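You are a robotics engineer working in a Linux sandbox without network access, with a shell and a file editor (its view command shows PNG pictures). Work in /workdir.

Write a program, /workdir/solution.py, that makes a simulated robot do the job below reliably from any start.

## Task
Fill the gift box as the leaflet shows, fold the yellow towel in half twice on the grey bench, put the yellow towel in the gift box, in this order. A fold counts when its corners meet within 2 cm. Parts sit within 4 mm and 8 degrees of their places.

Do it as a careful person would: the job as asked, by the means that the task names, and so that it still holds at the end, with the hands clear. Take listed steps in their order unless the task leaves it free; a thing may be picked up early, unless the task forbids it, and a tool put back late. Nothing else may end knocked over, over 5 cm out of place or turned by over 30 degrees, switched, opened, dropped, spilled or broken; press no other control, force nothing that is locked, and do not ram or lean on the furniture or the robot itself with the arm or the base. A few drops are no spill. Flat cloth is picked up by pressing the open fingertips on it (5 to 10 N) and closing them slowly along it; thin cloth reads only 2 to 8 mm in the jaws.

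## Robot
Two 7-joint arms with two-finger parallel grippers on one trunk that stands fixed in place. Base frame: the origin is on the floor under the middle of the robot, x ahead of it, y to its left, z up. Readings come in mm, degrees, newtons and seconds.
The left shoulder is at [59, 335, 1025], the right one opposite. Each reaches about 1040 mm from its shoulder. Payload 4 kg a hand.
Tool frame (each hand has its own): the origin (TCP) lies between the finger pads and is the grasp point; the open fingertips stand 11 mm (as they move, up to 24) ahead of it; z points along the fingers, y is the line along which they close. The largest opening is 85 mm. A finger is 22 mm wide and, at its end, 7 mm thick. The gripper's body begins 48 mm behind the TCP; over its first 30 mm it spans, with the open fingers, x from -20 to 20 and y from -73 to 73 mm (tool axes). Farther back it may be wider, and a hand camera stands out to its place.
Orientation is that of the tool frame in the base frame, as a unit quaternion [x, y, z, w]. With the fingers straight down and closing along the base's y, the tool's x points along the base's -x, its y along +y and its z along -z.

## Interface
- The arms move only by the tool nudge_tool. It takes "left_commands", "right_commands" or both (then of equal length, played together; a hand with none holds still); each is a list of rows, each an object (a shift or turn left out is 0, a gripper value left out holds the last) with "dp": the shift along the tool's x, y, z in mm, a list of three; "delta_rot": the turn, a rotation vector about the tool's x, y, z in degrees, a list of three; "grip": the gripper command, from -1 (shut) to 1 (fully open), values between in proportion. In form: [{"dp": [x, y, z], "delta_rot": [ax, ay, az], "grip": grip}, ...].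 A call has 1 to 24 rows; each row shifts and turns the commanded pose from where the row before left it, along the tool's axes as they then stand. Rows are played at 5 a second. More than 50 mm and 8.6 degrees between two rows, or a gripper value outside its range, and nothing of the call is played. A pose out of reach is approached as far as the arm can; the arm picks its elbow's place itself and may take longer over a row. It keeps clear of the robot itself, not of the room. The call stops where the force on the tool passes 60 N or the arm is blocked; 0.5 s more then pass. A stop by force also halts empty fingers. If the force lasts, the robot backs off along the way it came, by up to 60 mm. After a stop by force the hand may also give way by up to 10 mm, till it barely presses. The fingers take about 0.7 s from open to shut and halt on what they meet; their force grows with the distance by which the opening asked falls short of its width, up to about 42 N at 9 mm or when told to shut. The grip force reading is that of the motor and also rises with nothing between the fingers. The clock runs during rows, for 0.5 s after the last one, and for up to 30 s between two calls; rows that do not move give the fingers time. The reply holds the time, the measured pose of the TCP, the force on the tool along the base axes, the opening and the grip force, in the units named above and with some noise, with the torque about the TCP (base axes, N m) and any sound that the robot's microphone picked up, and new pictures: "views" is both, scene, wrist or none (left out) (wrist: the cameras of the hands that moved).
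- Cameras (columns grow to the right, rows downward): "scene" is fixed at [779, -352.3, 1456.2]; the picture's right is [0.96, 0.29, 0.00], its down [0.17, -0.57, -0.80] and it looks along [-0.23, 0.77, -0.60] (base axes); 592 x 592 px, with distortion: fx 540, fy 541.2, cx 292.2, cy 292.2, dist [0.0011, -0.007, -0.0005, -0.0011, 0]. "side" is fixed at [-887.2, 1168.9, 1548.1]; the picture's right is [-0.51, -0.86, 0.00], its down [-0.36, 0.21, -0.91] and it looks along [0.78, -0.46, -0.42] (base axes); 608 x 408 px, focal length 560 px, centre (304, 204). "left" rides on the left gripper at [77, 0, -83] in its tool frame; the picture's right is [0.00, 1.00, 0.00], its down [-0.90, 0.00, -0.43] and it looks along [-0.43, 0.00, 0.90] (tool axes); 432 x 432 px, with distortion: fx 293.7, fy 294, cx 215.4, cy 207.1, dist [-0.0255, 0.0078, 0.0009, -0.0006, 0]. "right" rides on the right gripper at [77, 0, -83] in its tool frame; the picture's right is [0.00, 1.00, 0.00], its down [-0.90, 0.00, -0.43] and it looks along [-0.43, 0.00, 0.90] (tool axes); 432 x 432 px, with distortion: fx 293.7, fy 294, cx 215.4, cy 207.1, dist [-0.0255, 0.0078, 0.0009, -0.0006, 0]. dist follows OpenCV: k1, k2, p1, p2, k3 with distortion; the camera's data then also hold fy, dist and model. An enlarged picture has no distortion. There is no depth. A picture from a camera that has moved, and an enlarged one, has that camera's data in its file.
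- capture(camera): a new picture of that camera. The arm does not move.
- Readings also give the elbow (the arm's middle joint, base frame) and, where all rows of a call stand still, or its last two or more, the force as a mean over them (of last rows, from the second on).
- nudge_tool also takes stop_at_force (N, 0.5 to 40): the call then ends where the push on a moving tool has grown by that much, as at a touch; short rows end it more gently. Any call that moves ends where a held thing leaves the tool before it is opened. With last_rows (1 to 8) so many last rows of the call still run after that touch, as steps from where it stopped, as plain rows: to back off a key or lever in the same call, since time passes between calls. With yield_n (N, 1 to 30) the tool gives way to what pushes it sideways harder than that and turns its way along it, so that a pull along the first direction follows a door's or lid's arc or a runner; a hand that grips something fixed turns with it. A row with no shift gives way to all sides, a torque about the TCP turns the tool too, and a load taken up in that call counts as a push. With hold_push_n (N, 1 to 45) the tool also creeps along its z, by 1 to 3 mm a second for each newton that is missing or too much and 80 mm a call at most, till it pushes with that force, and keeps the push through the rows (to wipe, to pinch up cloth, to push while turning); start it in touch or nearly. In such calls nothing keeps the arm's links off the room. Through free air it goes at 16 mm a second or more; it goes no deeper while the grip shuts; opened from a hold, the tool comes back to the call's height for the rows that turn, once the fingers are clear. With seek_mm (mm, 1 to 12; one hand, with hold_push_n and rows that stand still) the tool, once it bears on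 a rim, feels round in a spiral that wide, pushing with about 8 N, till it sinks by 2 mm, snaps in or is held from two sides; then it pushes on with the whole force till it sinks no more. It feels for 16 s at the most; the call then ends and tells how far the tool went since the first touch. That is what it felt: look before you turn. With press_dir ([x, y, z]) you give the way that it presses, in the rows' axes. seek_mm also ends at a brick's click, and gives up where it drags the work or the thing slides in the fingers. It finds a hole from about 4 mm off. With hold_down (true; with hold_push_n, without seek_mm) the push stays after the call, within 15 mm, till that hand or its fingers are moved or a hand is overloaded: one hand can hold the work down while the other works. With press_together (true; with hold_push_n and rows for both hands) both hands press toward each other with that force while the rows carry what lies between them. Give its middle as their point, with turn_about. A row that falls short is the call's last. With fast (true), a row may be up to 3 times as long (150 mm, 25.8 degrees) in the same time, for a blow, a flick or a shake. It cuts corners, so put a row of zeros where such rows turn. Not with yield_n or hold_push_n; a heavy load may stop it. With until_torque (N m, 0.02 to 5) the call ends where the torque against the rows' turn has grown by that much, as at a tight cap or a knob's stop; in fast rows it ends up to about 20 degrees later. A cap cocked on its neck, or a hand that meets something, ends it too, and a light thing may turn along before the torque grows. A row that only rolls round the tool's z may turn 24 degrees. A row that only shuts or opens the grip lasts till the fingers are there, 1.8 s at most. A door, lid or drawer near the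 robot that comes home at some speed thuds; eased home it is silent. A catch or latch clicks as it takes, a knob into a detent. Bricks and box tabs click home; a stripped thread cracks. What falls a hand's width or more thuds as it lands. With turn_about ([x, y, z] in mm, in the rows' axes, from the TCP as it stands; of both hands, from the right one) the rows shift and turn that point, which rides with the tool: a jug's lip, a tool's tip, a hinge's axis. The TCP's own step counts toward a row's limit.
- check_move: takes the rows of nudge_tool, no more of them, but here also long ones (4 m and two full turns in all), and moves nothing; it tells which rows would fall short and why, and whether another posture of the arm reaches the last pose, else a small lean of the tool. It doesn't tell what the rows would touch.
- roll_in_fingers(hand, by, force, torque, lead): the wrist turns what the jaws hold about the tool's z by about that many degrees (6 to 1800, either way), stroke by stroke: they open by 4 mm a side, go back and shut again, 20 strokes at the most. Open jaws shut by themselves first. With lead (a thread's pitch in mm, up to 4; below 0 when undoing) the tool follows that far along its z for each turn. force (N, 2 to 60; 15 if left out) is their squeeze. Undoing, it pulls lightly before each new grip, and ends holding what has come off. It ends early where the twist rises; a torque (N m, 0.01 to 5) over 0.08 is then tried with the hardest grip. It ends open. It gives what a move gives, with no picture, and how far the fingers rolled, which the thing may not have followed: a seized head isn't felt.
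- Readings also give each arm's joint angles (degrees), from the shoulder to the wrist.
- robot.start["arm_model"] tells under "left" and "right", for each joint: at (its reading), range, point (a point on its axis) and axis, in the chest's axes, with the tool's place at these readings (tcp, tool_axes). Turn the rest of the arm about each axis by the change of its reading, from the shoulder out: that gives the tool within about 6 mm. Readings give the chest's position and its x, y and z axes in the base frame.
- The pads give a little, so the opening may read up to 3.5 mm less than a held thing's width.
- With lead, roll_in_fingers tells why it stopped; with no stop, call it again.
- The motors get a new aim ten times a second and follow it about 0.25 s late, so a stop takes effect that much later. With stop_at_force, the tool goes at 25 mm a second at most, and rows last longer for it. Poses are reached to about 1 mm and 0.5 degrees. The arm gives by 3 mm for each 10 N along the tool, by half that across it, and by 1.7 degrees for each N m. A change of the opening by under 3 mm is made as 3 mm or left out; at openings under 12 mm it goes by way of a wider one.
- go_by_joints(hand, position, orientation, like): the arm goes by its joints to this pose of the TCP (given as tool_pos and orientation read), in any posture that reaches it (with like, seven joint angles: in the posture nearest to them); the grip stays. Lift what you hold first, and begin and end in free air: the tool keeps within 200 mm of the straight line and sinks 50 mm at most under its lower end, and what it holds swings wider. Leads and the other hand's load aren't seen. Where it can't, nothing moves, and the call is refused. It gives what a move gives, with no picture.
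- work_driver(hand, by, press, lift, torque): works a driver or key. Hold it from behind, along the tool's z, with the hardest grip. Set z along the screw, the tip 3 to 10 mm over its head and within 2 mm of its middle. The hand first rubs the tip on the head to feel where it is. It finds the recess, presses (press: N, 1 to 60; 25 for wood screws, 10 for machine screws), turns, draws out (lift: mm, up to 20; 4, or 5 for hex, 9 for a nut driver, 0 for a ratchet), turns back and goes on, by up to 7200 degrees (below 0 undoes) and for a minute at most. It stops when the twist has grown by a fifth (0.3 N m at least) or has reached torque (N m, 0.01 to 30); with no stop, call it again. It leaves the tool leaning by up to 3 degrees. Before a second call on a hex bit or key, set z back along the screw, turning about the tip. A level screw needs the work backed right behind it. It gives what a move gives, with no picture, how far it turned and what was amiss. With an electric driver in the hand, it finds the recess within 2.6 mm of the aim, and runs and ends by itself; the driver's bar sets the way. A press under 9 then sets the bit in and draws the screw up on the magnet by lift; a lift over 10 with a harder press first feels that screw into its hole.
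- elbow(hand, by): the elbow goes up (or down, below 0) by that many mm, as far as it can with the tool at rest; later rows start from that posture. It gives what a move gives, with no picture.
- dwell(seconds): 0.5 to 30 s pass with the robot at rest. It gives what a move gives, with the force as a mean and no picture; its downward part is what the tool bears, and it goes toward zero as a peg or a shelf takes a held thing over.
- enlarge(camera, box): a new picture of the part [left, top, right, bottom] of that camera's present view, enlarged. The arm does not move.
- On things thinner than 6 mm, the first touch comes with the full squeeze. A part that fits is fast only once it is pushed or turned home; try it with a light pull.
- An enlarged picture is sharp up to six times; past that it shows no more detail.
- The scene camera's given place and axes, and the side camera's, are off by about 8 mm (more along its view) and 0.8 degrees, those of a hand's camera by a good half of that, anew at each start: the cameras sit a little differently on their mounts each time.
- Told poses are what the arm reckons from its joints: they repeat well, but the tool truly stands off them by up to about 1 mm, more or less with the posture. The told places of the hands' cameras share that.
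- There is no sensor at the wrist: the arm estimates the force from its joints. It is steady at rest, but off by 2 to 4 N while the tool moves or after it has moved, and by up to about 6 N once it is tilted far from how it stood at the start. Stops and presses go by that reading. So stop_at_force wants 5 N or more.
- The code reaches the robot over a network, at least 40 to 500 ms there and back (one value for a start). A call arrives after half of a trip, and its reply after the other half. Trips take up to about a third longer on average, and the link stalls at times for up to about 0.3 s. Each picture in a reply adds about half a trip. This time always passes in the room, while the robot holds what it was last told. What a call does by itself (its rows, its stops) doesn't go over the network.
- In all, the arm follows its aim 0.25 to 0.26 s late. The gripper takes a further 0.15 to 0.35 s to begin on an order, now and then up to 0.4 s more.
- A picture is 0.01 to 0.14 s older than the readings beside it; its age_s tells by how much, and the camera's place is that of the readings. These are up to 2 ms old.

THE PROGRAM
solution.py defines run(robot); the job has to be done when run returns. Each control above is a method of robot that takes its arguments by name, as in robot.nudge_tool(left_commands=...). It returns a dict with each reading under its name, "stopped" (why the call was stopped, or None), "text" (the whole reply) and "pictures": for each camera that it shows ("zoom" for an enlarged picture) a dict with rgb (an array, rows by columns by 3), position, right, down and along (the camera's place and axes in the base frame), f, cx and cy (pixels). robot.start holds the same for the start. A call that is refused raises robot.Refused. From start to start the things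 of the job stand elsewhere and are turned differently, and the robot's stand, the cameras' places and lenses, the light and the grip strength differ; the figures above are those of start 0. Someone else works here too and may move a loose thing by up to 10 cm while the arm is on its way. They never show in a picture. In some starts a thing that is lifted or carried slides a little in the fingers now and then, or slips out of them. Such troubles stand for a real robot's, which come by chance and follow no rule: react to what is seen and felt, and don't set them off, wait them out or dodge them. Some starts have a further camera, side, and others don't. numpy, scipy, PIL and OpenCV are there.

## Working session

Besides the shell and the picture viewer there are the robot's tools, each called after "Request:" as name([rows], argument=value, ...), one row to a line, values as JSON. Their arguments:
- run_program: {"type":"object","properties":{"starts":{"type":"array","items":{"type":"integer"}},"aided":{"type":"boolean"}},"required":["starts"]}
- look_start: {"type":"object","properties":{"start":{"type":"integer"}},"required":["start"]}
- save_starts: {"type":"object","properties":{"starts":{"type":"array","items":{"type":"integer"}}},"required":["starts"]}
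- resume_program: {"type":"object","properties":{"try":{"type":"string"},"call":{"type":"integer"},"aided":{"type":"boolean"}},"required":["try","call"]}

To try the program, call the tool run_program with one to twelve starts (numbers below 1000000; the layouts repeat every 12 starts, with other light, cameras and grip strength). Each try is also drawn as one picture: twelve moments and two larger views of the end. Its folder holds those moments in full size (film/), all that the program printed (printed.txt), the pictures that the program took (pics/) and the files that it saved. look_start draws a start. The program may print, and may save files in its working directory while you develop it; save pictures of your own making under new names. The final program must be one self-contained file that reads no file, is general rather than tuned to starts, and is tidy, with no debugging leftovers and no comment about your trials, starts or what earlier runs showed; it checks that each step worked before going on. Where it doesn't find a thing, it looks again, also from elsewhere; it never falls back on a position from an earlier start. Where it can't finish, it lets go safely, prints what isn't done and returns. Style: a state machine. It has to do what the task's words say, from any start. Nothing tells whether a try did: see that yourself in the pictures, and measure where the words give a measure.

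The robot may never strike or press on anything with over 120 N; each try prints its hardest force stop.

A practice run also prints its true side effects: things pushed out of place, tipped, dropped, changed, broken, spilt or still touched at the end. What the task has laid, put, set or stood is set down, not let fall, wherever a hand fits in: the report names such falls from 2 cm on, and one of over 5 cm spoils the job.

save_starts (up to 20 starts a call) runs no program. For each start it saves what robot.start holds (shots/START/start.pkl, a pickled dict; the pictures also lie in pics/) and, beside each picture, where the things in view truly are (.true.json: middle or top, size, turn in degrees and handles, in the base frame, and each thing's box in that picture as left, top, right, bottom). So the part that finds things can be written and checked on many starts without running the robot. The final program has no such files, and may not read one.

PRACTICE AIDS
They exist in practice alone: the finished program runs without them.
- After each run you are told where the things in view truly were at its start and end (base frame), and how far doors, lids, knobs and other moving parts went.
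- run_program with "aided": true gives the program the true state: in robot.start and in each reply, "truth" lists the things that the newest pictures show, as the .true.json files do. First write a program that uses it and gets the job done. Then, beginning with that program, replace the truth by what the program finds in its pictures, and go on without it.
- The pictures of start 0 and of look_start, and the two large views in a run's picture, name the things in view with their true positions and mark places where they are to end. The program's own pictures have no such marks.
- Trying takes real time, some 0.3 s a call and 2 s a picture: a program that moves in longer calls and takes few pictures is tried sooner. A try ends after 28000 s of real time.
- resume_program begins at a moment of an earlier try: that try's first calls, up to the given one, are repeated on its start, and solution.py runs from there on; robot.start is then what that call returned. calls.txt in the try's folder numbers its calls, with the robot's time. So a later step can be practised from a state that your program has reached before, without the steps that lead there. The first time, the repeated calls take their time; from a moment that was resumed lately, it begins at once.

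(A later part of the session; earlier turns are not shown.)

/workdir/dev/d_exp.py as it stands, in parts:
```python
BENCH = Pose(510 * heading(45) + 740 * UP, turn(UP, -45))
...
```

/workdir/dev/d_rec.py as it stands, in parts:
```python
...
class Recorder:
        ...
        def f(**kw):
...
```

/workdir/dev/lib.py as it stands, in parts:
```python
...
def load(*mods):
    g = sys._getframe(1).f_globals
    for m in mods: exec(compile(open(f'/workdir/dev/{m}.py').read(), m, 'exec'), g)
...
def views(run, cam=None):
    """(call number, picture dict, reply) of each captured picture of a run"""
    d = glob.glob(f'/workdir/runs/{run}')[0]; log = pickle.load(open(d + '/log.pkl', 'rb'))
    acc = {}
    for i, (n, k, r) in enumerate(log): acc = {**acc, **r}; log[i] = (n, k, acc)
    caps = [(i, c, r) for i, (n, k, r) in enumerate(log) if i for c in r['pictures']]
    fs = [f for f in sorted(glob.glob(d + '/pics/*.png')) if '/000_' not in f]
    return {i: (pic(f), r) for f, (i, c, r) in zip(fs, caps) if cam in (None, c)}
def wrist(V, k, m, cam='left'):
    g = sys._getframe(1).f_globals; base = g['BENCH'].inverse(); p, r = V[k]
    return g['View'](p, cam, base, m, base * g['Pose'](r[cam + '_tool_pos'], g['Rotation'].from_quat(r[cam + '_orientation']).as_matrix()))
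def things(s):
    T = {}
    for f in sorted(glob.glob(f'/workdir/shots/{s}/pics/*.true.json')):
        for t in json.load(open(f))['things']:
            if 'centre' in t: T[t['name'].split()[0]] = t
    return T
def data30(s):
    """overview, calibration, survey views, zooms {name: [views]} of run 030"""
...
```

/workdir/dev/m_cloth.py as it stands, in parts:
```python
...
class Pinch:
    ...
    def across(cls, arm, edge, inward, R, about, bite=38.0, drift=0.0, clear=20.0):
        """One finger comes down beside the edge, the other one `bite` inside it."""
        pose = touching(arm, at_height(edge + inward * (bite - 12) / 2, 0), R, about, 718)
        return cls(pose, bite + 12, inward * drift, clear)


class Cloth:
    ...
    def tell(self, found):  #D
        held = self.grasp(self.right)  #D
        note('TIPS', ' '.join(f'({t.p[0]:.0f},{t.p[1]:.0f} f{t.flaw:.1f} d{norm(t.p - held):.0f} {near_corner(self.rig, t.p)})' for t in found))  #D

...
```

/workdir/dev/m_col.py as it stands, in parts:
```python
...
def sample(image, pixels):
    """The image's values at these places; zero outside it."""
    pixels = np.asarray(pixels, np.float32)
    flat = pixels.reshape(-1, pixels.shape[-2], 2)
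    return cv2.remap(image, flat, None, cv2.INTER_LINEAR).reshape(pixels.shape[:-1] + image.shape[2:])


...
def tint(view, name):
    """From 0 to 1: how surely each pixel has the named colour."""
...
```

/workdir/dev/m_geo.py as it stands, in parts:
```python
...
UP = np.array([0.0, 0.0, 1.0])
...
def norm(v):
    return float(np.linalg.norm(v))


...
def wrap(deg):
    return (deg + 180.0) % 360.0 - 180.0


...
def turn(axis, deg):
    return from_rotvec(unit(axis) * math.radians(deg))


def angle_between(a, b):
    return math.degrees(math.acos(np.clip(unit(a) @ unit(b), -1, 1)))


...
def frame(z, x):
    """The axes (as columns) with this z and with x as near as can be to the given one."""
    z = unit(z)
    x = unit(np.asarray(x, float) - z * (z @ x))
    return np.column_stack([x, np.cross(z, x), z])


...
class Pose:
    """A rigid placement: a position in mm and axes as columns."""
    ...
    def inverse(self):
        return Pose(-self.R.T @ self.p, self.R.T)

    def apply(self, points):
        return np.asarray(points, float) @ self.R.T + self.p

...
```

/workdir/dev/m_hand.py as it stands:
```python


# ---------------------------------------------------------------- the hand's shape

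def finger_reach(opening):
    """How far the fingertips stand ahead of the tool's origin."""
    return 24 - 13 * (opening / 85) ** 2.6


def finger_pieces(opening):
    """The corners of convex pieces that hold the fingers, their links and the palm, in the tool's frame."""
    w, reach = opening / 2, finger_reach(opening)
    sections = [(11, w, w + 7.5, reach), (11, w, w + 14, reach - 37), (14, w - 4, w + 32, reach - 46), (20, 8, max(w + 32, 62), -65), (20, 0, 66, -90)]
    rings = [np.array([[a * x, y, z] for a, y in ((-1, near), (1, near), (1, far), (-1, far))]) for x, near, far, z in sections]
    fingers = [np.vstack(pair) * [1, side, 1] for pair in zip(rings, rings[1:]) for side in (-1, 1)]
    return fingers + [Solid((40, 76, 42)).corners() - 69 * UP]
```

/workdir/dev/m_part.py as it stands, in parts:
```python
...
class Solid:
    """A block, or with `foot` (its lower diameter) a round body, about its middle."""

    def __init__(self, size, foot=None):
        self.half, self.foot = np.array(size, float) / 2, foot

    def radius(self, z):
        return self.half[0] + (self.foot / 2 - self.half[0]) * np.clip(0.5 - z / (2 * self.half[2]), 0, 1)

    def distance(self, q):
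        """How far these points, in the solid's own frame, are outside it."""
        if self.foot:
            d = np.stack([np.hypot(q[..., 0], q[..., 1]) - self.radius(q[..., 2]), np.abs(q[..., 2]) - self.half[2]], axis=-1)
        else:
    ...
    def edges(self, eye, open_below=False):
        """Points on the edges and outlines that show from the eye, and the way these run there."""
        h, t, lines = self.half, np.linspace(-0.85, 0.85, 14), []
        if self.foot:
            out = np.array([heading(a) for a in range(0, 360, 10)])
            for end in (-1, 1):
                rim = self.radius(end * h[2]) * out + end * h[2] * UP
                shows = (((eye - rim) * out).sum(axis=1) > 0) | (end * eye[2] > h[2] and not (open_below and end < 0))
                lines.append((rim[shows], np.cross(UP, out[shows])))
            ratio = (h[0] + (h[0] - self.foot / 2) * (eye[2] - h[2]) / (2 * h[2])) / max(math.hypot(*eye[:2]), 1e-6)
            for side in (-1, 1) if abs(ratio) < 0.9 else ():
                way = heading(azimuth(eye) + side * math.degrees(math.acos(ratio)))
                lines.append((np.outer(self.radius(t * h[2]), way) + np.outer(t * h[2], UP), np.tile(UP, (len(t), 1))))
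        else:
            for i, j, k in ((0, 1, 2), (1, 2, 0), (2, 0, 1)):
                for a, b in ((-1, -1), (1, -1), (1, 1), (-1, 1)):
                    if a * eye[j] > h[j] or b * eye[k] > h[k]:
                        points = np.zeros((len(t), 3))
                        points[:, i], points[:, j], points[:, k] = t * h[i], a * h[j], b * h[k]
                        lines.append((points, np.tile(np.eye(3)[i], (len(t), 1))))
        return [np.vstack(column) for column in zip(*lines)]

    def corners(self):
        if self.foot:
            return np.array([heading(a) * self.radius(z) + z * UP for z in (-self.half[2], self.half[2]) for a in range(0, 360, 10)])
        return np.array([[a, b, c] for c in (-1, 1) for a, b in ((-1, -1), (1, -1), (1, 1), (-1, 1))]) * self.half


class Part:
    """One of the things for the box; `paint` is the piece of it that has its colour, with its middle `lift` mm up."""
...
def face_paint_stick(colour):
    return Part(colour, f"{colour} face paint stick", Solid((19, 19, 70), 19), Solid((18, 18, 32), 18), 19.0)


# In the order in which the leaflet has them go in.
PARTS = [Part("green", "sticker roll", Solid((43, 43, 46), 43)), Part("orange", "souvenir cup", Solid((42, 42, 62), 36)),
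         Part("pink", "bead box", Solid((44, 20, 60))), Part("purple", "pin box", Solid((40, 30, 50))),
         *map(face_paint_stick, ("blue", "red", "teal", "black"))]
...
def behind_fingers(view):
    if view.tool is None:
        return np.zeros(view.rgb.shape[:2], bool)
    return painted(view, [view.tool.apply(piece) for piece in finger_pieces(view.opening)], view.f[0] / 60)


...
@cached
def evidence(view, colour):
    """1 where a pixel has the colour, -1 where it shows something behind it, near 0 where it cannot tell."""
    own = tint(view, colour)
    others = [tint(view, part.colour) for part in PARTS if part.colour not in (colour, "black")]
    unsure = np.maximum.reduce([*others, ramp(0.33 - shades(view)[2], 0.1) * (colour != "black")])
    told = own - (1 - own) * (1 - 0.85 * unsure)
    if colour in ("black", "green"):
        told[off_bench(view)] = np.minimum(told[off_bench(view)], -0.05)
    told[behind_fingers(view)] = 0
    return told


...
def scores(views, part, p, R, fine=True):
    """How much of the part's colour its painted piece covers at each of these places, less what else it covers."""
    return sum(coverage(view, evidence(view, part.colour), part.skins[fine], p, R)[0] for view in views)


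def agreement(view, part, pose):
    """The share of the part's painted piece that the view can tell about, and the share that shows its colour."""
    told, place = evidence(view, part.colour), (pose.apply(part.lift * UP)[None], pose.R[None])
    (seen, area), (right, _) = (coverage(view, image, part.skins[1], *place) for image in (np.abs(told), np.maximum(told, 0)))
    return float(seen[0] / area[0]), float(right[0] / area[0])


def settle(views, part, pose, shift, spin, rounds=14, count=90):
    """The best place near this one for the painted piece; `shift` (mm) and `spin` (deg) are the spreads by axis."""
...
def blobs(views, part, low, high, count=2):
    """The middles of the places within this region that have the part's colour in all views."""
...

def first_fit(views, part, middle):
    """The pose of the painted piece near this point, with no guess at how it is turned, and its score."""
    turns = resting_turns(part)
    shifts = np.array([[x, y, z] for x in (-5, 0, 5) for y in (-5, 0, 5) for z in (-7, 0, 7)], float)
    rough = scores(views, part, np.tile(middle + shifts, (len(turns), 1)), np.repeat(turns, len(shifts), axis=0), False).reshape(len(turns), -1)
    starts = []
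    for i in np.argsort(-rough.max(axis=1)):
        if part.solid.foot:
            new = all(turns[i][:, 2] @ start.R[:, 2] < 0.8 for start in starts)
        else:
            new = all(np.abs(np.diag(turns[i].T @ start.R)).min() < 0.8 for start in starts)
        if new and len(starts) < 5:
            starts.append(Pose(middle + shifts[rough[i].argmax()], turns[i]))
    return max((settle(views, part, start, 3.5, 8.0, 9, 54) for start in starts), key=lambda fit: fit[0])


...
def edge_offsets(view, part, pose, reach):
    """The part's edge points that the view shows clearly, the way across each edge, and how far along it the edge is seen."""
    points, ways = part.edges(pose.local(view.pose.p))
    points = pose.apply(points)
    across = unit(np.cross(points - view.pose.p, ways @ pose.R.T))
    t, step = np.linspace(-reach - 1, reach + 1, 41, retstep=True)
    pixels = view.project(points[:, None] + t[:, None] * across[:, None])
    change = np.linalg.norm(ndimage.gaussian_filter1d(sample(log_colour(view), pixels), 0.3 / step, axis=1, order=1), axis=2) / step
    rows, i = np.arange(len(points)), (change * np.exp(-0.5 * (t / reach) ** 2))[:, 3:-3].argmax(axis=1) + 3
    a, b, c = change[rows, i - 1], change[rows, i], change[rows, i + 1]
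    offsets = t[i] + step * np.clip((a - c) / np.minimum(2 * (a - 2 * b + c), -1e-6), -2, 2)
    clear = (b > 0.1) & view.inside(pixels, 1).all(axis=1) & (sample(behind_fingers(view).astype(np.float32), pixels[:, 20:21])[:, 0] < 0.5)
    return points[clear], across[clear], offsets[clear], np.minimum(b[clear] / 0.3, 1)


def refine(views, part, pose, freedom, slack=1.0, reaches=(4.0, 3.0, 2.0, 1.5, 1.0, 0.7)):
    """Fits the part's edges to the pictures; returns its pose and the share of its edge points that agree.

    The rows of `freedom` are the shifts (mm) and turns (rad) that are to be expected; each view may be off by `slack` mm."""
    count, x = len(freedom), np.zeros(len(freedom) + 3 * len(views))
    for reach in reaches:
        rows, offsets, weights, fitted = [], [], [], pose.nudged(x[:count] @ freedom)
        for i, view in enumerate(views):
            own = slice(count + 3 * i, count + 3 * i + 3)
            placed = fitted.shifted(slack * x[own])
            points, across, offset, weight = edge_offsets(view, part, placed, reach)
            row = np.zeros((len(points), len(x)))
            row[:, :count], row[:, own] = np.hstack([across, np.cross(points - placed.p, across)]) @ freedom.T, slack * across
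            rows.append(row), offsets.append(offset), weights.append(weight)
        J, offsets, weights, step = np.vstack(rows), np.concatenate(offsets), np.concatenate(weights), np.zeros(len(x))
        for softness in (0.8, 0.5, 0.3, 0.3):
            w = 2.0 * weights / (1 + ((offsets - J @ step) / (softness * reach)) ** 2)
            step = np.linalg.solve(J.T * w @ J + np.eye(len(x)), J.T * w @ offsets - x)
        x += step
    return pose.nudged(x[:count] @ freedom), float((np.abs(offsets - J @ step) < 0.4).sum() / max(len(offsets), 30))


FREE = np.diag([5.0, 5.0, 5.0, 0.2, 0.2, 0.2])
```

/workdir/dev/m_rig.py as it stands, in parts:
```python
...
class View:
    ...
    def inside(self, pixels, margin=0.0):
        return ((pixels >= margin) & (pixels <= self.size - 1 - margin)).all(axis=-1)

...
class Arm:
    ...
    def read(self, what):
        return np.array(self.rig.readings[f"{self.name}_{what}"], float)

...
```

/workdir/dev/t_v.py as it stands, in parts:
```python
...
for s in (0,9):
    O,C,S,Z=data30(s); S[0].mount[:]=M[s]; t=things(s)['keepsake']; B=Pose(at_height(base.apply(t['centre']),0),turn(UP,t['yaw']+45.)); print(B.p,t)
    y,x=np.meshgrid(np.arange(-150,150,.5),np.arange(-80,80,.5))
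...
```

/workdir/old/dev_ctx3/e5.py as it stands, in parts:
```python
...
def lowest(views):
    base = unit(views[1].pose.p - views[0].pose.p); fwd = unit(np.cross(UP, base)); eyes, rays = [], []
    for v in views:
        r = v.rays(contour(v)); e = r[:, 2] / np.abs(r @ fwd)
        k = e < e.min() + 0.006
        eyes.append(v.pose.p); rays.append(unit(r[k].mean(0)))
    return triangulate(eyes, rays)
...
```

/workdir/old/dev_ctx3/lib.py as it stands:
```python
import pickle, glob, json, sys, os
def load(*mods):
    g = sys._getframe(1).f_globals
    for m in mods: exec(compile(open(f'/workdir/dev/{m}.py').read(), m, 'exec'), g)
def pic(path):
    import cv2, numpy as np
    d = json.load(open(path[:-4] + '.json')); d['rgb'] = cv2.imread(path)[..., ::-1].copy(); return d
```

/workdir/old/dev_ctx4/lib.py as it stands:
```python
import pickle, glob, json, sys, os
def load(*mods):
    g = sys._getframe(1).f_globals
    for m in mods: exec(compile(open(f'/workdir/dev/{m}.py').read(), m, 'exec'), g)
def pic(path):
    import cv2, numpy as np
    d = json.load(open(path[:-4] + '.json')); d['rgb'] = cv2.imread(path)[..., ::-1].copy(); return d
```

View /workdir/v/a.png

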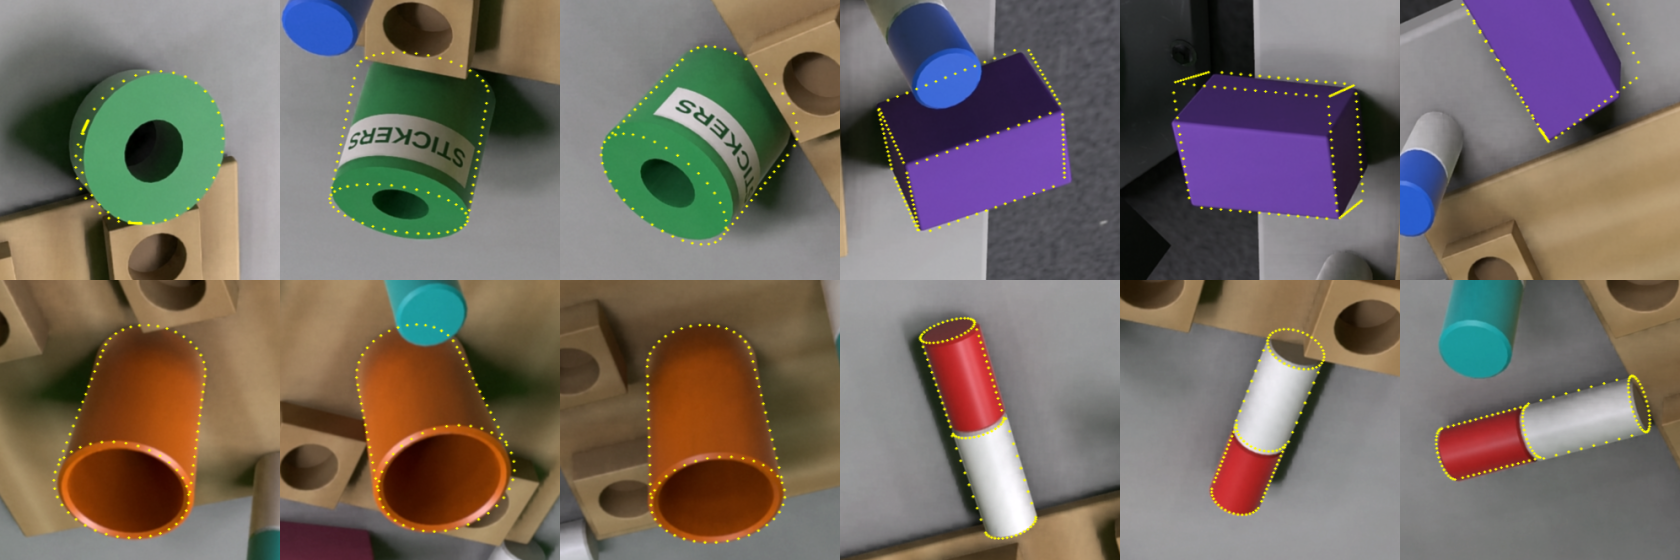

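```bash
cd /workdir/dev; python3 - <<'E'
s=open('m_part.py').read()
s=s.replace("Solid((19, 19, 70), 19), Solid((18, 18, 32), 18), 19.0)","Solid((19, 19, 69.6), 19), Solid((18.7, 18.7, 29), 18.7), 20.3)").replace("Solid((42, 42, 62), 36)","Solid((41.6, 41.6, 62), 37.4)")
s=s.replace('''def evidence(view, colour):
    """1 where a pixel has the colour, -1 where it shows something behind it, near 0 where it cannot tell."""
    own = tint(view, colour)
    others = [tint(view, part.colour) for part in PARTS if part.colour not in (colour, "black")]
''','''def evidence(view, part):
    """1 where a pixel has the part's colour, -1 where it shows something behind it, near 0 where it cannot tell."""
    colour, gap = part.colour, 1 + 2 * round(part.paint.half.min() * view.f[0] / 1000)
    own = cv2.morphologyEx(tint(view, colour), cv2.MORPH_CLOSE, np.ones((gap, gap), np.uint8))
    others = [tint(view, other.colour) for other in PARTS if other.colour not in (colour, "black")]
''').replace("evidence(view, part.colour)","evidence(view, part)")
s=s.replace('''def first_fit(views, part, middle):
    """The pose of the painted piece near this point, with no guess at how it is turned, and its score."""''','''def first_fits(views, part, middle):
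    """Scores and poses of the painted piece near this point, with no guess at how it is turned."""''')
s=s.replace("    return max((settle(views, part, start, 3.5, 8.0, 9, 54) for start in starts), key=lambda fit: fit[0])","    return [settle(views, part, start, 3.5, 8.0, 9, 54) for start in starts]")
s+='''

def merit(views, part, pose):
    """The refined pose, and from 0 to 2 how well its edges and its colour agree with the views."""
    pose, edges = refine(views, part, pose, FREE)
    seen, right = np.sum([agreement(view, part, pose) for view in views], axis=0)
    sunk = max(0.0, -4 - pose.apply(part.solid.corners())[:, 2].min())
    return edges + right / max(seen, 1.6) - 0.05 * sunk, pose


def locate(views, part, low, high):
    """The part's pose within the region, or None."""
    fits = sorted((fit for middle in blobs(views, part, low, high) for fit in first_fits(views, part, middle)), key=lambda fit: -fit[0])
    fits = [merit(views, part, pose * Pose(-part.lift * UP)) for score, pose in fits[:5] if score > 0.7 * fits[0][0]]
    note(part.colour, [round(f[0], 2) for f in fits])  #D
    best, pose = max(fits, key=lambda fit: fit[0], default=(0, None))
    return pose if best > 1.2 else None
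'''
open('m_part.py','w').write(s)
E
cat > t_p.py <<'E'
from lib import *
import time
load('m_geo','m_kin','m_rig','d_exp','m_col','m_out','m_box','m_part','m_hand'); from mont import mont
M=pickle.load(open('mounts030.pkl','rb')); M9=pickle.load(open('mounts029.pkl','rb')); base=BENCH.inverse(); ims=[]; G={}
def note(*a): global last; last=a[1]
for a in sys.argv[1:]:
    s=int(a.lstrip('o'))
    if a[0]=='o':
        V=views(f'029_start{s}'); m=np.array(M9[s]); S=[wrist(V,k,m) for k in sorted(V)[:4]]; S=[S[0],S[2],S[3]]
    else: O,C,S,Z=data30(s); S[0].mount[:]=M[s]
    T=things(s); out=''
    for part in PARTS:
        t0=time.time(); t=T[part.colour]; c=base.apply(t['centre'])
        Q=locate(S,part,(-520,-40,4),(-60,420,95))
        if Q is None: print(a,part.colour,'NONE',last); continue
        G[a,part.colour]=(Q.p,Q.R); e=Q.p-c; tilt=angle_between(Q.R[:,2],UP); et=abs(min(tilt,180-tilt)-min(t['tilt'],180-t['tilt']))
        if norm(e)>3.5 or et>2.5 or max(last)<1.6: print(a,f'{part.colour:7s}',e.round(1),f"tilt {tilt:.1f} true {t['tilt']} t {time.time()-t0:.1f}",last)
        out+=f' {norm(e):.1f}/{et:.1f}'
    print(a,out)
pickle.dump(G,open('fits030c.pkl','wb'))
E
python3 t_p.py 2 9 0 4 6 8 o1 o3 o5 o7 o8 o10 o11 | sed 's/np.float64//g'
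```

```text
2 orange  [ 0.1 -0.1 -2.5] tilt 8.5 true 0 t 0.7 [(1.61), (1.62), (1.5)]
2  2.0/1.0 2.5/8.5 1.0/0.5 1.4/0.1 2.3/0.2 1.5/0.0 1.9/0.4 3.4/0.6
9 orange  [-0.3  2.2 -3.9] tilt 89.8 true 88 t 1.0 [(1.87), (1.84), (1.64), (1.6), (1.3)]
9 black   [ 1.8  1.8 -2.6] tilt 2.1 true 0 t 1.1 [(1.62), (1.6), (1.53), (1.48)]
9  1.7/2.3 4.5/1.8 2.0/2.2 2.9/0.2 2.1/0.8 3.0/1.9 2.4/1.2 3.7/2.1
0 orange  [-0.4 -2.6 -0.8] tilt 172.8 true 0 t 0.9 [(1.67), (1.72), (1.5), (1.65)]
0 black   [16.   1.7 32.2] tilt 126.9 true 0 t 1.1 [(1.55), (1.47), (1.4), (1.35), (1.56)]
0  1.8/1.7 2.7/7.2 1.6/1.8 2.2/2.0 1.0/0.8 2.4/0.2 0.9/1.0 36.0/53.1
4 orange  [-0.9 -0.7 -2.1] tilt 8.6 true 0 t 0.5 [(1.65), (1.65)]
4  1.2/1.5 2.4/8.6 1.5/0.6 1.6/0.1 1.4/0.9 1.2/0.7 1.0/0.4 3.0/0.7
6 orange  [-0.2  3.7 -1.3] tilt 3.3 true 0 t 0.5 [(1.58)]
6  2.1/0.6 3.9/3.3 0.9/0.5 2.3/0.3 3.1/1.0 1.5/1.1 0.6/0.6 1.5/0.3
8 green   [-2.  -3.7  0.2] tilt 10.4 true 14 t 1.3 [(1.72), (1.7), (1.55), (1.4), (1.46)]
8 orange  [ 0.6  1.1 -0.3] tilt 2.5 true 0 t 0.6 [(1.64)]
8 pink    [ 4.1 -3.4  1.3] tilt 87.3 true 90 t 1.0 [(1.83), (1.81), (1.11), (1.47), (0.53)]
8 purple  [-5.1  0.1  0.2] tilt 90.9 true 90 t 1.0 [(1.86), (1.45), (1.3), (1.49), (1.5)]
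8 blue    [-2.8 -2.2 -0. ] tilt 0.6 true 0 t 0.7 [(1.74), (1.55), (1.49)]
8  4.2/3.6 1.3/2.5 5.5/2.7 5.1/0.9 3.6/0.6 2.3/0.1 2.3/0.6 2.9/0.5
o1 orange  [ 0.9  3.2 -3.8] tilt 90.4 true 88 t 0.9 [(1.63), (1.64), (1.76), (1.81), (1.79)]
o1 black   [14.6  5.5 38.2] tilt 143.7 true 0 t 1.2 [(1.53), (1.49), (1.54)]
o1  1.3/1.0 5.1/1.6 0.8/1.5 2.3/1.1 2.1/0.8 1.9/0.2 2.9/1.1 41.2/36.3
o3 orange  [ 0.2  2.1 -1.7] tilt 2.9 true 0 t 0.5 [(1.47)]
o3 black   [  33.9 -241.4  -10.3] tilt 38.1 true 0 t 1.0 [(1.71), (1.43), (1.66), (1.62), (1.61)]
o3  0.7/0.6 2.7/2.9 0.8/0.2 1.7/0.8 1.3/0.4 1.8/1.1 1.7/0.6 244.0/38.1
o5 black   [ 0.6 -1.1 -0.4] tilt 0.5 true 0 t 1.1 [(1.54)]
o5  1.5/0.9 2.6/1.0 0.5/1.2 2.7/0.5 2.3/0.4 2.8/0.6 2.1/0.1 1.3/0.5
o7 orange  [ 1.2  0.8 -3.7] tilt 5.0 true 0 t 1.1 [(1.52)]
o7  2.8/0.3 4.0/5.0 2.2/1.0 3.4/0.3 1.9/0.4 0.6/0.1 2.1/0.6 2.3/0.4
o8 orange  [-0.4  0.5 -4.6] tilt 3.8 true 0 t 0.6 [(1.65)]
o8 purple  [-3.3 -4.2 -3.2] tilt 90.6 true 90 t 0.8 [(1.71), (1.65), (1.5), (1.62)]
o8 teal    [-2.5 -2.2 -1.7] tilt 0.6 true 0 t 0.5 [(1.78)]
o8  2.0/1.0 4.6/3.8 1.9/1.5 6.2/0.6 2.9/0.5 2.7/0.0 3.8/0.6 3.4/0.3
o10 teal    [-3.4 -0.8  0.7] tilt 0.8 true 0 t 0.6 [(1.79), (1.64)]
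o10 black   [-1.8 -3.9 -1.2] tilt 0.5 true 0 t 1.1 [(1.5), (1.18), (1.14), (0.03), (-0.69)]
o10  2.2/0.8 3.3/0.4 1.5/1.1 3.3/0.2 1.7/0.4 1.9/0.4 3.6/0.8 4.5/0.5
o11 orange  [-1.5  3.8 -3.6] tilt 86.2 true 88 t 0.8 [(1.74), (1.73), (1.64), (1.61), (1.74)]
o11 black   [19.1 -1.  30.1] tilt 139.1 true 0 t 1.2 [(1.51), (1.37), (1.54)]
o11  1.8/0.5 5.4/1.8 1.8/1.1 2.9/0.9 1.6/1.2 2.7/0.4 2.5/0.4 35.7/40.9
```

```bash
cd /workdir/dev; python3 - <<'E'
s=open('m_part.py').read()
s=s.replace('''    """A block, or with `foot` (its lower diameter) a round body, about its middle."""

    def __init__(self, size, foot=None):
        self.half, self.foot = np.array(size, float) / 2, foot
''','''    """A block about its middle or, with `foot` (its lower diameter), a round body that may have a `bore` in its top."""

    def __init__(self, size, foot=None, bore=None):
        self.half, self.foot, self.bore = np.array(size, float) / 2, foot, bore
''')
s=s.replace('''            ratio = (h[0]''','''            if self.bore and eye[2] > h[2]:
                lines.append((self.bore / 2 * out + h[2] * UP, np.cross(UP, out)))
            ratio = (h[0]''')
s=s.replace("Solid((43, 43, 46), 43)","Solid((43, 43, 46), 43, 17)").replace("Solid((41.6, 41.6, 62), 37.4)","Solid((41.6, 41.6, 62), 37.4, 37)")
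a=s.index("    clear = (b > 0.1)"); b=s.index("def refine")
s=s[:a]+'''    shown = view.inside(pixels, 1).all(axis=1) & (sample(behind_fingers(view).astype(np.float32), pixels[:, 20:21])[:, 0] < 0.5)
    clarity = np.clip((b - 0.05) / 0.2, 0, 1) * np.where((b >= a) & (b >= c), 1.0, 0.3)
    return points[shown], across[shown], offsets[shown], clarity[shown]


'''+s[b:]
s=s.replace('''"""The part's edge points that the view shows clearly, the way across each edge, and how far along it the edge is seen."""''','''"""The part's edge points in the view, the way across each edge, how far along that way it is seen, and how clearly."""''')
s=s.replace("float((np.abs(offsets - J @ step) < 0.4).sum() / max(len(offsets), 30))","float(weights[np.abs(offsets - J @ step) < 0.35].sum() / max(len(offsets), 30))")
a=s.index("def merit")
s=s[:a]+'''def lowest(part, pose):
    return pose.apply(part.solid.corners())[:, 2].min()


def merit(views, part, pose):
    """From 0 to 2, how well the edges and the colour of a part at rest agree with the views; also the refined pose."""
    pose, edges = refine(views, part, pose, FREE)
    seen, right = np.sum([agreement(view, part, pose) for view in views], axis=0)
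    low, tilt = lowest(part, pose), angle_between(pose.R[:, 2], UP)
    unlikely = 0.05 * max(0.0, -4 - low) + np.clip(0.02 * (low - 13), 0, 0.2) + 0.15 * (30 < tilt < 70 or tilt > 110)
    return edges + right / max(seen, 1.6) - unlikely, pose


def best_fit(views, closeups, part, middle):
    """The merit and the pose of the part whose colour shows at this point."""
    fits = sorted(first_fits(views, part, middle), key=lambda fit: -fit[0])
    poses = [pose * Pose(-part.lift * UP) for score, pose in fits[:4] if score >= min(0.7 * fits[0][0], fits[0][0])]
    poses += [poses[0] * Pose(2 * part.lift * UP, turn([1, 0, 0], 180))] if part.solid.foot else []
    poses += [Pose(poses[0].p, frame(UP, np.cross(poses[0].R[:, 1], UP)))] if abs(poses[0].R[2, 2]) > 0.9 else []
    fits = [merit(closeups, part, pose) for pose in poses]
    note(part.colour, [round(float(f[0]), 2) for f in fits])  #D
    return max(fits, key=lambda fit: fit[0])
'''
open('m_part.py','w').write(s)
E
cat > t_p.py <<'E'
from lib import *
import time
load('m_geo','m_kin','m_rig','d_exp','m_col','m_out','m_box','m_part','m_hand'); from mont import mont
M=pickle.load(open('mounts030.pkl','rb')); base=BENCH.inverse(); ims=[]; G={}
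def note(*a): global last; last=a[1]
for a in sys.argv[1:]:
    s=int(a); O,C,S,Z=data30(s); S[0].mount[:]=M[s]
    T=things(s); out=''
    for part in PARTS:
        t0=time.time(); t=T[part.colour]; c=base.apply(t['centre']); z=Z[[k for k in Z if k.startswith(part.colour)][0]]
        two=blobs([O[0],S[0]],part,(-560,-40,4),(-60,420,95)); bl=blobs([O[0]]+S,part,(-560,-40,4),(-60,420,95))
        sc,Q=best_fit(S,z,part,bl[0])
        G[s,part.colour]=(Q.p,Q.R); e=Q.p-c; tilt=angle_between(Q.R[:,2],UP); et=abs(min(tilt,180-tilt)-min(t['tilt'],180-t['tilt']))
        if norm(e)>3.5 or et>1.5 or max(last)<1.6 or tilt>60 or norm(two[0]-bl[0])>12 or part.colour=='orange': print(a,f'{part.colour:7s}',e.round(1),f"tilt {tilt:.1f} true {t['tilt']} t {time.time()-t0:.1f}",last,[round(norm(b-bl[0])) for b in two])
        out+=f' {norm(e):.1f}/{et:.1f}/{sc:.2f}'
    print(a,out)
pickle.dump(G,open('fits030b.pkl','wb'))
E
python3 t_p.py 2 9 0 4 6 8 | sed 's/np.float64//g'; cat > t_q.py <<'E'
from lib import *
load('m_geo','m_kin','m_rig','d_exp','m_col','m_out','m_box','m_part','m_hand'); from mont import mont
M=pickle.load(open('mounts030.pkl','rb')); F=pickle.load(open('fits030b.pkl','rb')); D={}
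for s in (2,9,0,4,6):
    O,C,S,Z=data30(s); S[0].mount[:]=M[s]
    for p in PARTS: D[s,p.colour]=Z[[k for k in Z if k.startswith(p.colour)][0]]
def test(mk,keys): return round(float(np.mean([refine(D[k],mk,Pose(*F[k]),FREE,reaches=(2,1.5,1,.7))[1] for k in keys])),2)
K=[(s,c) for s in (2,9,0,4) for c in('red','teal','black')]
for H in (69,69.5,70): print('stick',H,[test(Part('red','',Solid((b,b,H),b),Solid((d,d,L),d),H/2-L/2),K) for b,d,L in ((19,18.7,29),(19,19,29),(18.7,18.7,29),(19,18.7,28),(19,18.7,28.5),(19,18.7,29.5))])
K=[(s,'orange') for s in (2,9,0,4,6)]
for top in (41,41.6,42): print('cup',top,[test(Part('orange','',Solid((top,top,H),d,b)),K) for d,b,H in ((37.4,37,62),(37.4,36,62),(37.4,38,62),(37,37,62),(38,37,62),(37.4,37,61.3))])
K=[(s,'green') for s in (2,9,0,4,6)]
print('roll',[test(Part('green','',Solid((d,d,46),d,b)),K) for d,b in ((43,16),(43,17),(43,18),(43,19),(42.5,17),(43.5,17))])
E
python3 t_q.py
```

```text
2 green   [-1.3 -0.6  0.8] tilt 0.2 true 0 t 1.6 [1.54, 1.04, 1.05, 0.95, 1.53, 1.57] [6]
2 orange  [0.1 1.3 0.2] tilt 0.5 true 0 t 0.9 [1.38, 1.4, 0.99, 1.08, 1.35] [20]
2 purple  [-0.1 -0.9 -0.6] tilt 15.9 true 16 t 0.9 [1.59, 1.08, 1.15, 1.46, 1.59] [0]
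2 red     [ 0.2  0.2 -0.1] tilt 89.1 true 90 t 1.0 [1.49, 1.48, 0.22, -0.7, 1.26] [6, 139]
2 teal    [-0.6 -0.3 -0.6] tilt 0.1 true 0 t 1.0 [1.53, 1.54, 0.85, 0.84, 1.02, 1.55] [6]
2 black   [ 1.3  1.2 -0.2] tilt 0.5 true 0 t 1.2 [1.58, 0.68, 0.84, 0.83, 1.08, 1.58] [0, 255]
2  1.7/0.2/1.57 1.3/0.5/1.40 1.0/0.4/1.61 1.1/0.1/1.59 2.0/0.1/1.60 0.4/0.9/1.49 0.9/0.1/1.55 1.7/0.5/1.58
9 green   [ 0.1 -0.   0.4] tilt 0.1 true 0 t 1.4 [1.51, 1.02, 0.98, 0.98, 1.47, 1.51] [0]
9 orange  [-0.7  0.6 -1. ] tilt 88.4 true 88 t 0.8 [1.4, 1.38, 1.39, 1.17, 1.15] [6]
9 pink    [-0.5 -1.1 -1.4] tilt 89.7 true 90 t 0.8 [1.61, 1.61, 0.04, -0.39] [0]
9 purple  [ 1.2 -1.4 -0.6] tilt 89.8 true 90 t 0.8 [1.3, 1.31, 1.67, 1.68] [6]
9 teal    [ 1.   1.6 -1.2] tilt 0.5 true 0 t 0.8 [1.56, 0.67, 0.67, 1.06, 1.56] [6]
9 black   [ 1.7  1.  -0.9] tilt 0.4 true 0 t 0.9 [1.59, 0.74, 1.05, 1.59] [0, 235]
9  0.4/0.1/1.51 1.4/0.4/1.40 1.9/0.3/1.61 1.9/0.2/1.68 1.2/0.2/1.60 2.0/0.7/1.63 2.2/0.5/1.56 2.2/0.4/1.59
0 green   [-1.2  0.4  1.3] tilt 0.2 true 0 t 1.4 [1.49, 0.99, 1.0, 0.95, 1.41, 1.5] [6]
0 orange  [-1.4  0.5  0.8] tilt 0.1 true 0 t 0.9 [1.35, 0.82, 1.1, 1.09, 1.37] [13]
0 pink    [-0.3  1.2  0.2] tilt 0.7 true 0 t 0.9 [1.52, 1.54, 1.13, 1.53] [0]
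0 purple  [-1.7 -1.   0.2] tilt 90.2 true 90 t 0.8 [1.57, 1.56, 0.88, 0.72] [6]
0 blue    [-0.7 -0.2  0.6] tilt 0.2 true 0 t 0.8 [1.48, 0.8, 0.8, 0.88, 1.5] [6]
0 red     [-0.7  1.6  1. ] tilt 89.0 true 90 t 0.9 [1.46, 1.45, 0.27, -0.45, 1.21] [0, 159]
0 teal    [-1.3  0.6  0.8] tilt 0.3 true 0 t 0.8 [1.5, 1.0, 1.5] [0]
0 black   [-0.2 -0.6 -0.1] tilt 0.2 true 0 t 1.2 [1.52, 0.82, 0.85, 0.72, 0.93, 1.56] [155, 12]
0  1.8/0.2/1.50 1.7/0.1/1.37 1.3/0.7/1.54 2.0/0.2/1.57 0.9/0.2/1.50 2.1/1.0/1.46 1.7/0.3/1.50 0.6/0.2/1.56
4 green   [-0.7 -1.3  1.7] tilt 179.9 true 0 t 1.4 [1.52, 1.01, 0.99, 1.0, 1.52, 1.51] [8]
4 orange  [-0.7  0.7  0.5] tilt 0.7 true 0 t 0.7 [1.38, 1.09, 1.36] [20]
4 pink    [-1.3  0.1  0.7] tilt 0.2 true 0 t 0.9 [1.58, 1.56, 1.57, 1.57] [12]
4 purple  [-0.3 -1.4 -0.2] tilt 89.8 true 90 t 0.8 [1.16, 1.21, 0.84, 1.64] [6]
4 red     [-0.3  0.7  0.4] tilt 0.5 true 0 t 0.8 [1.57, 0.62, 0.64, 0.97, 1.57] [12, 84]
4 teal    [-0.7 -0.8  0.6] tilt 89.0 true 90 t 0.8 [1.51, 1.51, 1.52, 0.25, 1.27] [6]
4  2.3/0.1/1.52 1.1/0.7/1.38 1.5/0.2/1.58 1.4/0.2/1.64 1.5/0.2/1.61 0.9/0.5/1.57 1.2/1.0/1.52 2.0/0.7/1.63
6 green   [-0.5 -1.5  1.3] tilt 21.0 true 21 t 1.4 [1.52, 1.08, 1.03, 0.86, 1.45, 1.52] [0, 143]
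6 orange  [0.1 1.9 0.8] tilt 0.4 true 0 t 0.8 [1.4, 1.08, 1.05, 1.42] [20]
6 purple  [-1.9 -0.3  0.2] tilt 14.0 true 14 t 0.9 [1.5, 1.28, 0.9, 1.51] [0]
6 blue    [0.5 1.9 1. ] tilt 0.3 true 0 t 1.0 [1.5, 0.67, 0.65, 0.67, 0.99, 1.5] [6]
6 teal    [-0.2 -0.1  0.5] tilt 0.3 true 0 t 0.8 [1.55, 0.78, 0.94, 1.56] [6]
6 black   [-45.7 -25.2 -22.6] tilt 104.6 true 0 t 1.1 [0.51, 0.42, 0.14, 0.67, -0.79] [13, 151]
6  2.1/0.0/1.52 2.1/0.4/1.42 1.0/0.5/1.65 1.9/0.0/1.51 2.2/0.3/1.50 0.9/0.4/1.61 0.5/0.3/1.56 56.9/75.4/0.67
8 green   [-3.4 -3.9  2.5] tilt 14.0 true 14 t 1.5 [1.52, 1.51, 1.13, 0.86, 1.47, 1.5] [0]
8 orange  [ 0.1 -0.5  1.4] tilt 0.3 true 0 t 0.8 [1.42, 0.93, 1.05, 1.42] [13]
8 pink    [ 2.9 -2.7  0.7] tilt 89.7 true 90 t 1.0 [1.47, 1.48, 0.55, 0.51] [6]
8 purple  [-5.2  0.1  1.6] tilt 90.6 true 90 t 0.8 [1.57, 0.97, 0.78, 1.12] [27, 33]
8 blue    [-3.5 -2.2  1.5] tilt 0.3 true 0 t 0.8 [1.52, 0.79, 0.81, 0.88, 1.53] [0]
8 red     [ 1.  -1.7  1.4] tilt 0.2 true 0 t 0.7 [1.48, 1.0, 1.45] [25, 60]
8 teal    [-2.9 -0.4  1.6] tilt 0.3 true 0 t 0.8 [1.54, 0.83, 0.97, 1.52] [6]
8 black   [1.8 0.4 1.1] tilt 0.3 true 0 t 0.9 [1.53, 1.02, 1.54] [15, 219]
8  5.7/0.0/1.52 1.5/0.3/1.42 4.0/0.3/1.48 5.4/0.6/1.57 4.4/0.3/1.53 2.4/0.2/1.48 3.3/0.3/1.54 2.1/0.3/1.54
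stick 69 [0.59, 0.55, 0.57, 0.62, 0.62, 0.56]
stick 69.5 [0.58, 0.54, 0.56, 0.61, 0.62, 0.56]
stick 70 [0.55, 0.52, 0.54, 0.6, 0.59, 0.55]
cup 41 [0.39, 0.48, 0.37, 0.39, 0.37, 0.39]
cup 41.6 [0.43, 0.57, 0.37, 0.43, 0.42, 0.43]
cup 42 [0.47, 0.6, 0.39, 0.47, 0.44, 0.46]
roll [0.51, 0.6, 0.71, 0.51, 0.53, 0.55]
```

```bash
cd /workdir/dev; sed -i 's/Solid((19, 19, 69.6), 19), Solid((18.7, 18.7, 29), 18.7), 20.3)/Solid((19, 19, 69.4), 19), Solid((18.7, 18.7, 28.4), 18.7), 20.5)/; s/Solid((41.6, 41.6, 62), 37.4, 37)/Solid((42, 42, 62), 37.4, 36)/; s/Solid((43, 43, 46), 43, 17)/Solid((43, 43, 46), 43, 18)/' m_part.py; cat > t_q2.py <<'E'
from lib import *
load('m_geo','m_kin','m_rig','d_exp'); base=BENCH.inverse()
for s in range(12):
    T=things(s); 
    for k,(p,r) in views(f'029_start{s}').items():
        for t in r.get('truth',[]):
            if 'centre' in t: T.setdefault(t['name'].split()[0],t)
    f=lambda k:(f"{base.apply(T[k]['centre']).round().astype(int).tolist()} {round(wrap(T[k]['yaw']+45))}".replace(', ',',')) if k in T else None
    if s==0: print(T.keys(), T.get('leaflet'))
    print(s,'leaf',f('leaflet'),'board',f('keepsake'),'box',f('gift'),'towel',f('yellow') if 0 else '', ' '.join(f"{k[:3]}{f(k)}/{T[k]['tilt']}" for k in 'green orange pink purple blue red teal black'.split() if k in T and T[k]['tilt']>5))
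E
python3 t_q2.py
```

```text
dict_keys(['gift', 'orange', 'green', 'purple', 'pink', 'red', 'blue', 'black', 'teal', 'yellow', 'keepsake', 'leaflet']) {'name': 'leaflet', 'centre': [872.0, 589.0, 873.0], 'size': [420.0, 193.0, 265.0], 'yaw': -47.0, 'tilt': 0, 'foot_top_z': [740.0, 1005.0]}
0 leaf [200,523,133] -2 board [-269,195,11] 0 box [340,194,18] 78 towel  pur[-325,13,15] -12/90 red[-168,328,9] 90/90
1 leaf [107,467,133] -3 board [-205,180,11] 0 box [424,173,18] -1 towel  ora[-231,375,20] 7/88
2 leaf [23,494,133] 0 board [-305,180,11] 0 box [334,183,18] 174 towel  pur[-217,58,29] 158/16 red[-205,196,9] 88/90
3 leaf [91,510,133] -1 board [-238,194,11] 3 box [379,196,18] 66 towel  
4 leaf [-3,511,133] -2 board [-305,180,11] 0 box [269,196,18] 108 towel  pur[-321,3,20] 120/90 tea[-204,84,9] -93/90
5 leaf [116,520,133] 8 board [-271,213,11] -4 box [377,208,18] -171 towel  ora[-373,336,20] 97/88
6 leaf [83,522,133] 0 board [-255,180,11] 0 box [405,201,18] 20 towel  gre[-189,32,29] -53/21 pur[-345,61,29] 168/14
7 leaf [117,520,133] 1 board [-238,189,11] 4 box [425,198,18] 66 towel  pin[-357,223,22] -15/90
8 leaf [71,496,133] -4 board [-362,180,11] 0 box [348,204,18] -1 towel  gre[-275,80,27] -87/14 pin[-257,329,10] -83/90 pur[-478,56,15] 73/90
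9 leaf [135,519,133] 2 board [-213,211,11] 0 box [378,203,18] 151 towel  ora[-338,312,20] 81/88 pin[-322,75,10] 122/90 pur[-177,35,20] 113/90
10 leaf [52,503,133] 2 board [-310,194,11] 2 box [402,231,18] 90 towel  ora[-432,284,20] 85/88 pur[-216,97,29] 33/15
11 leaf [132,510,133] -3 board [-255,180,11] 0 box [395,196,18] -19 towel  ora[-323,368,20] 9/88 blu[-361,172,9] -90/90
```

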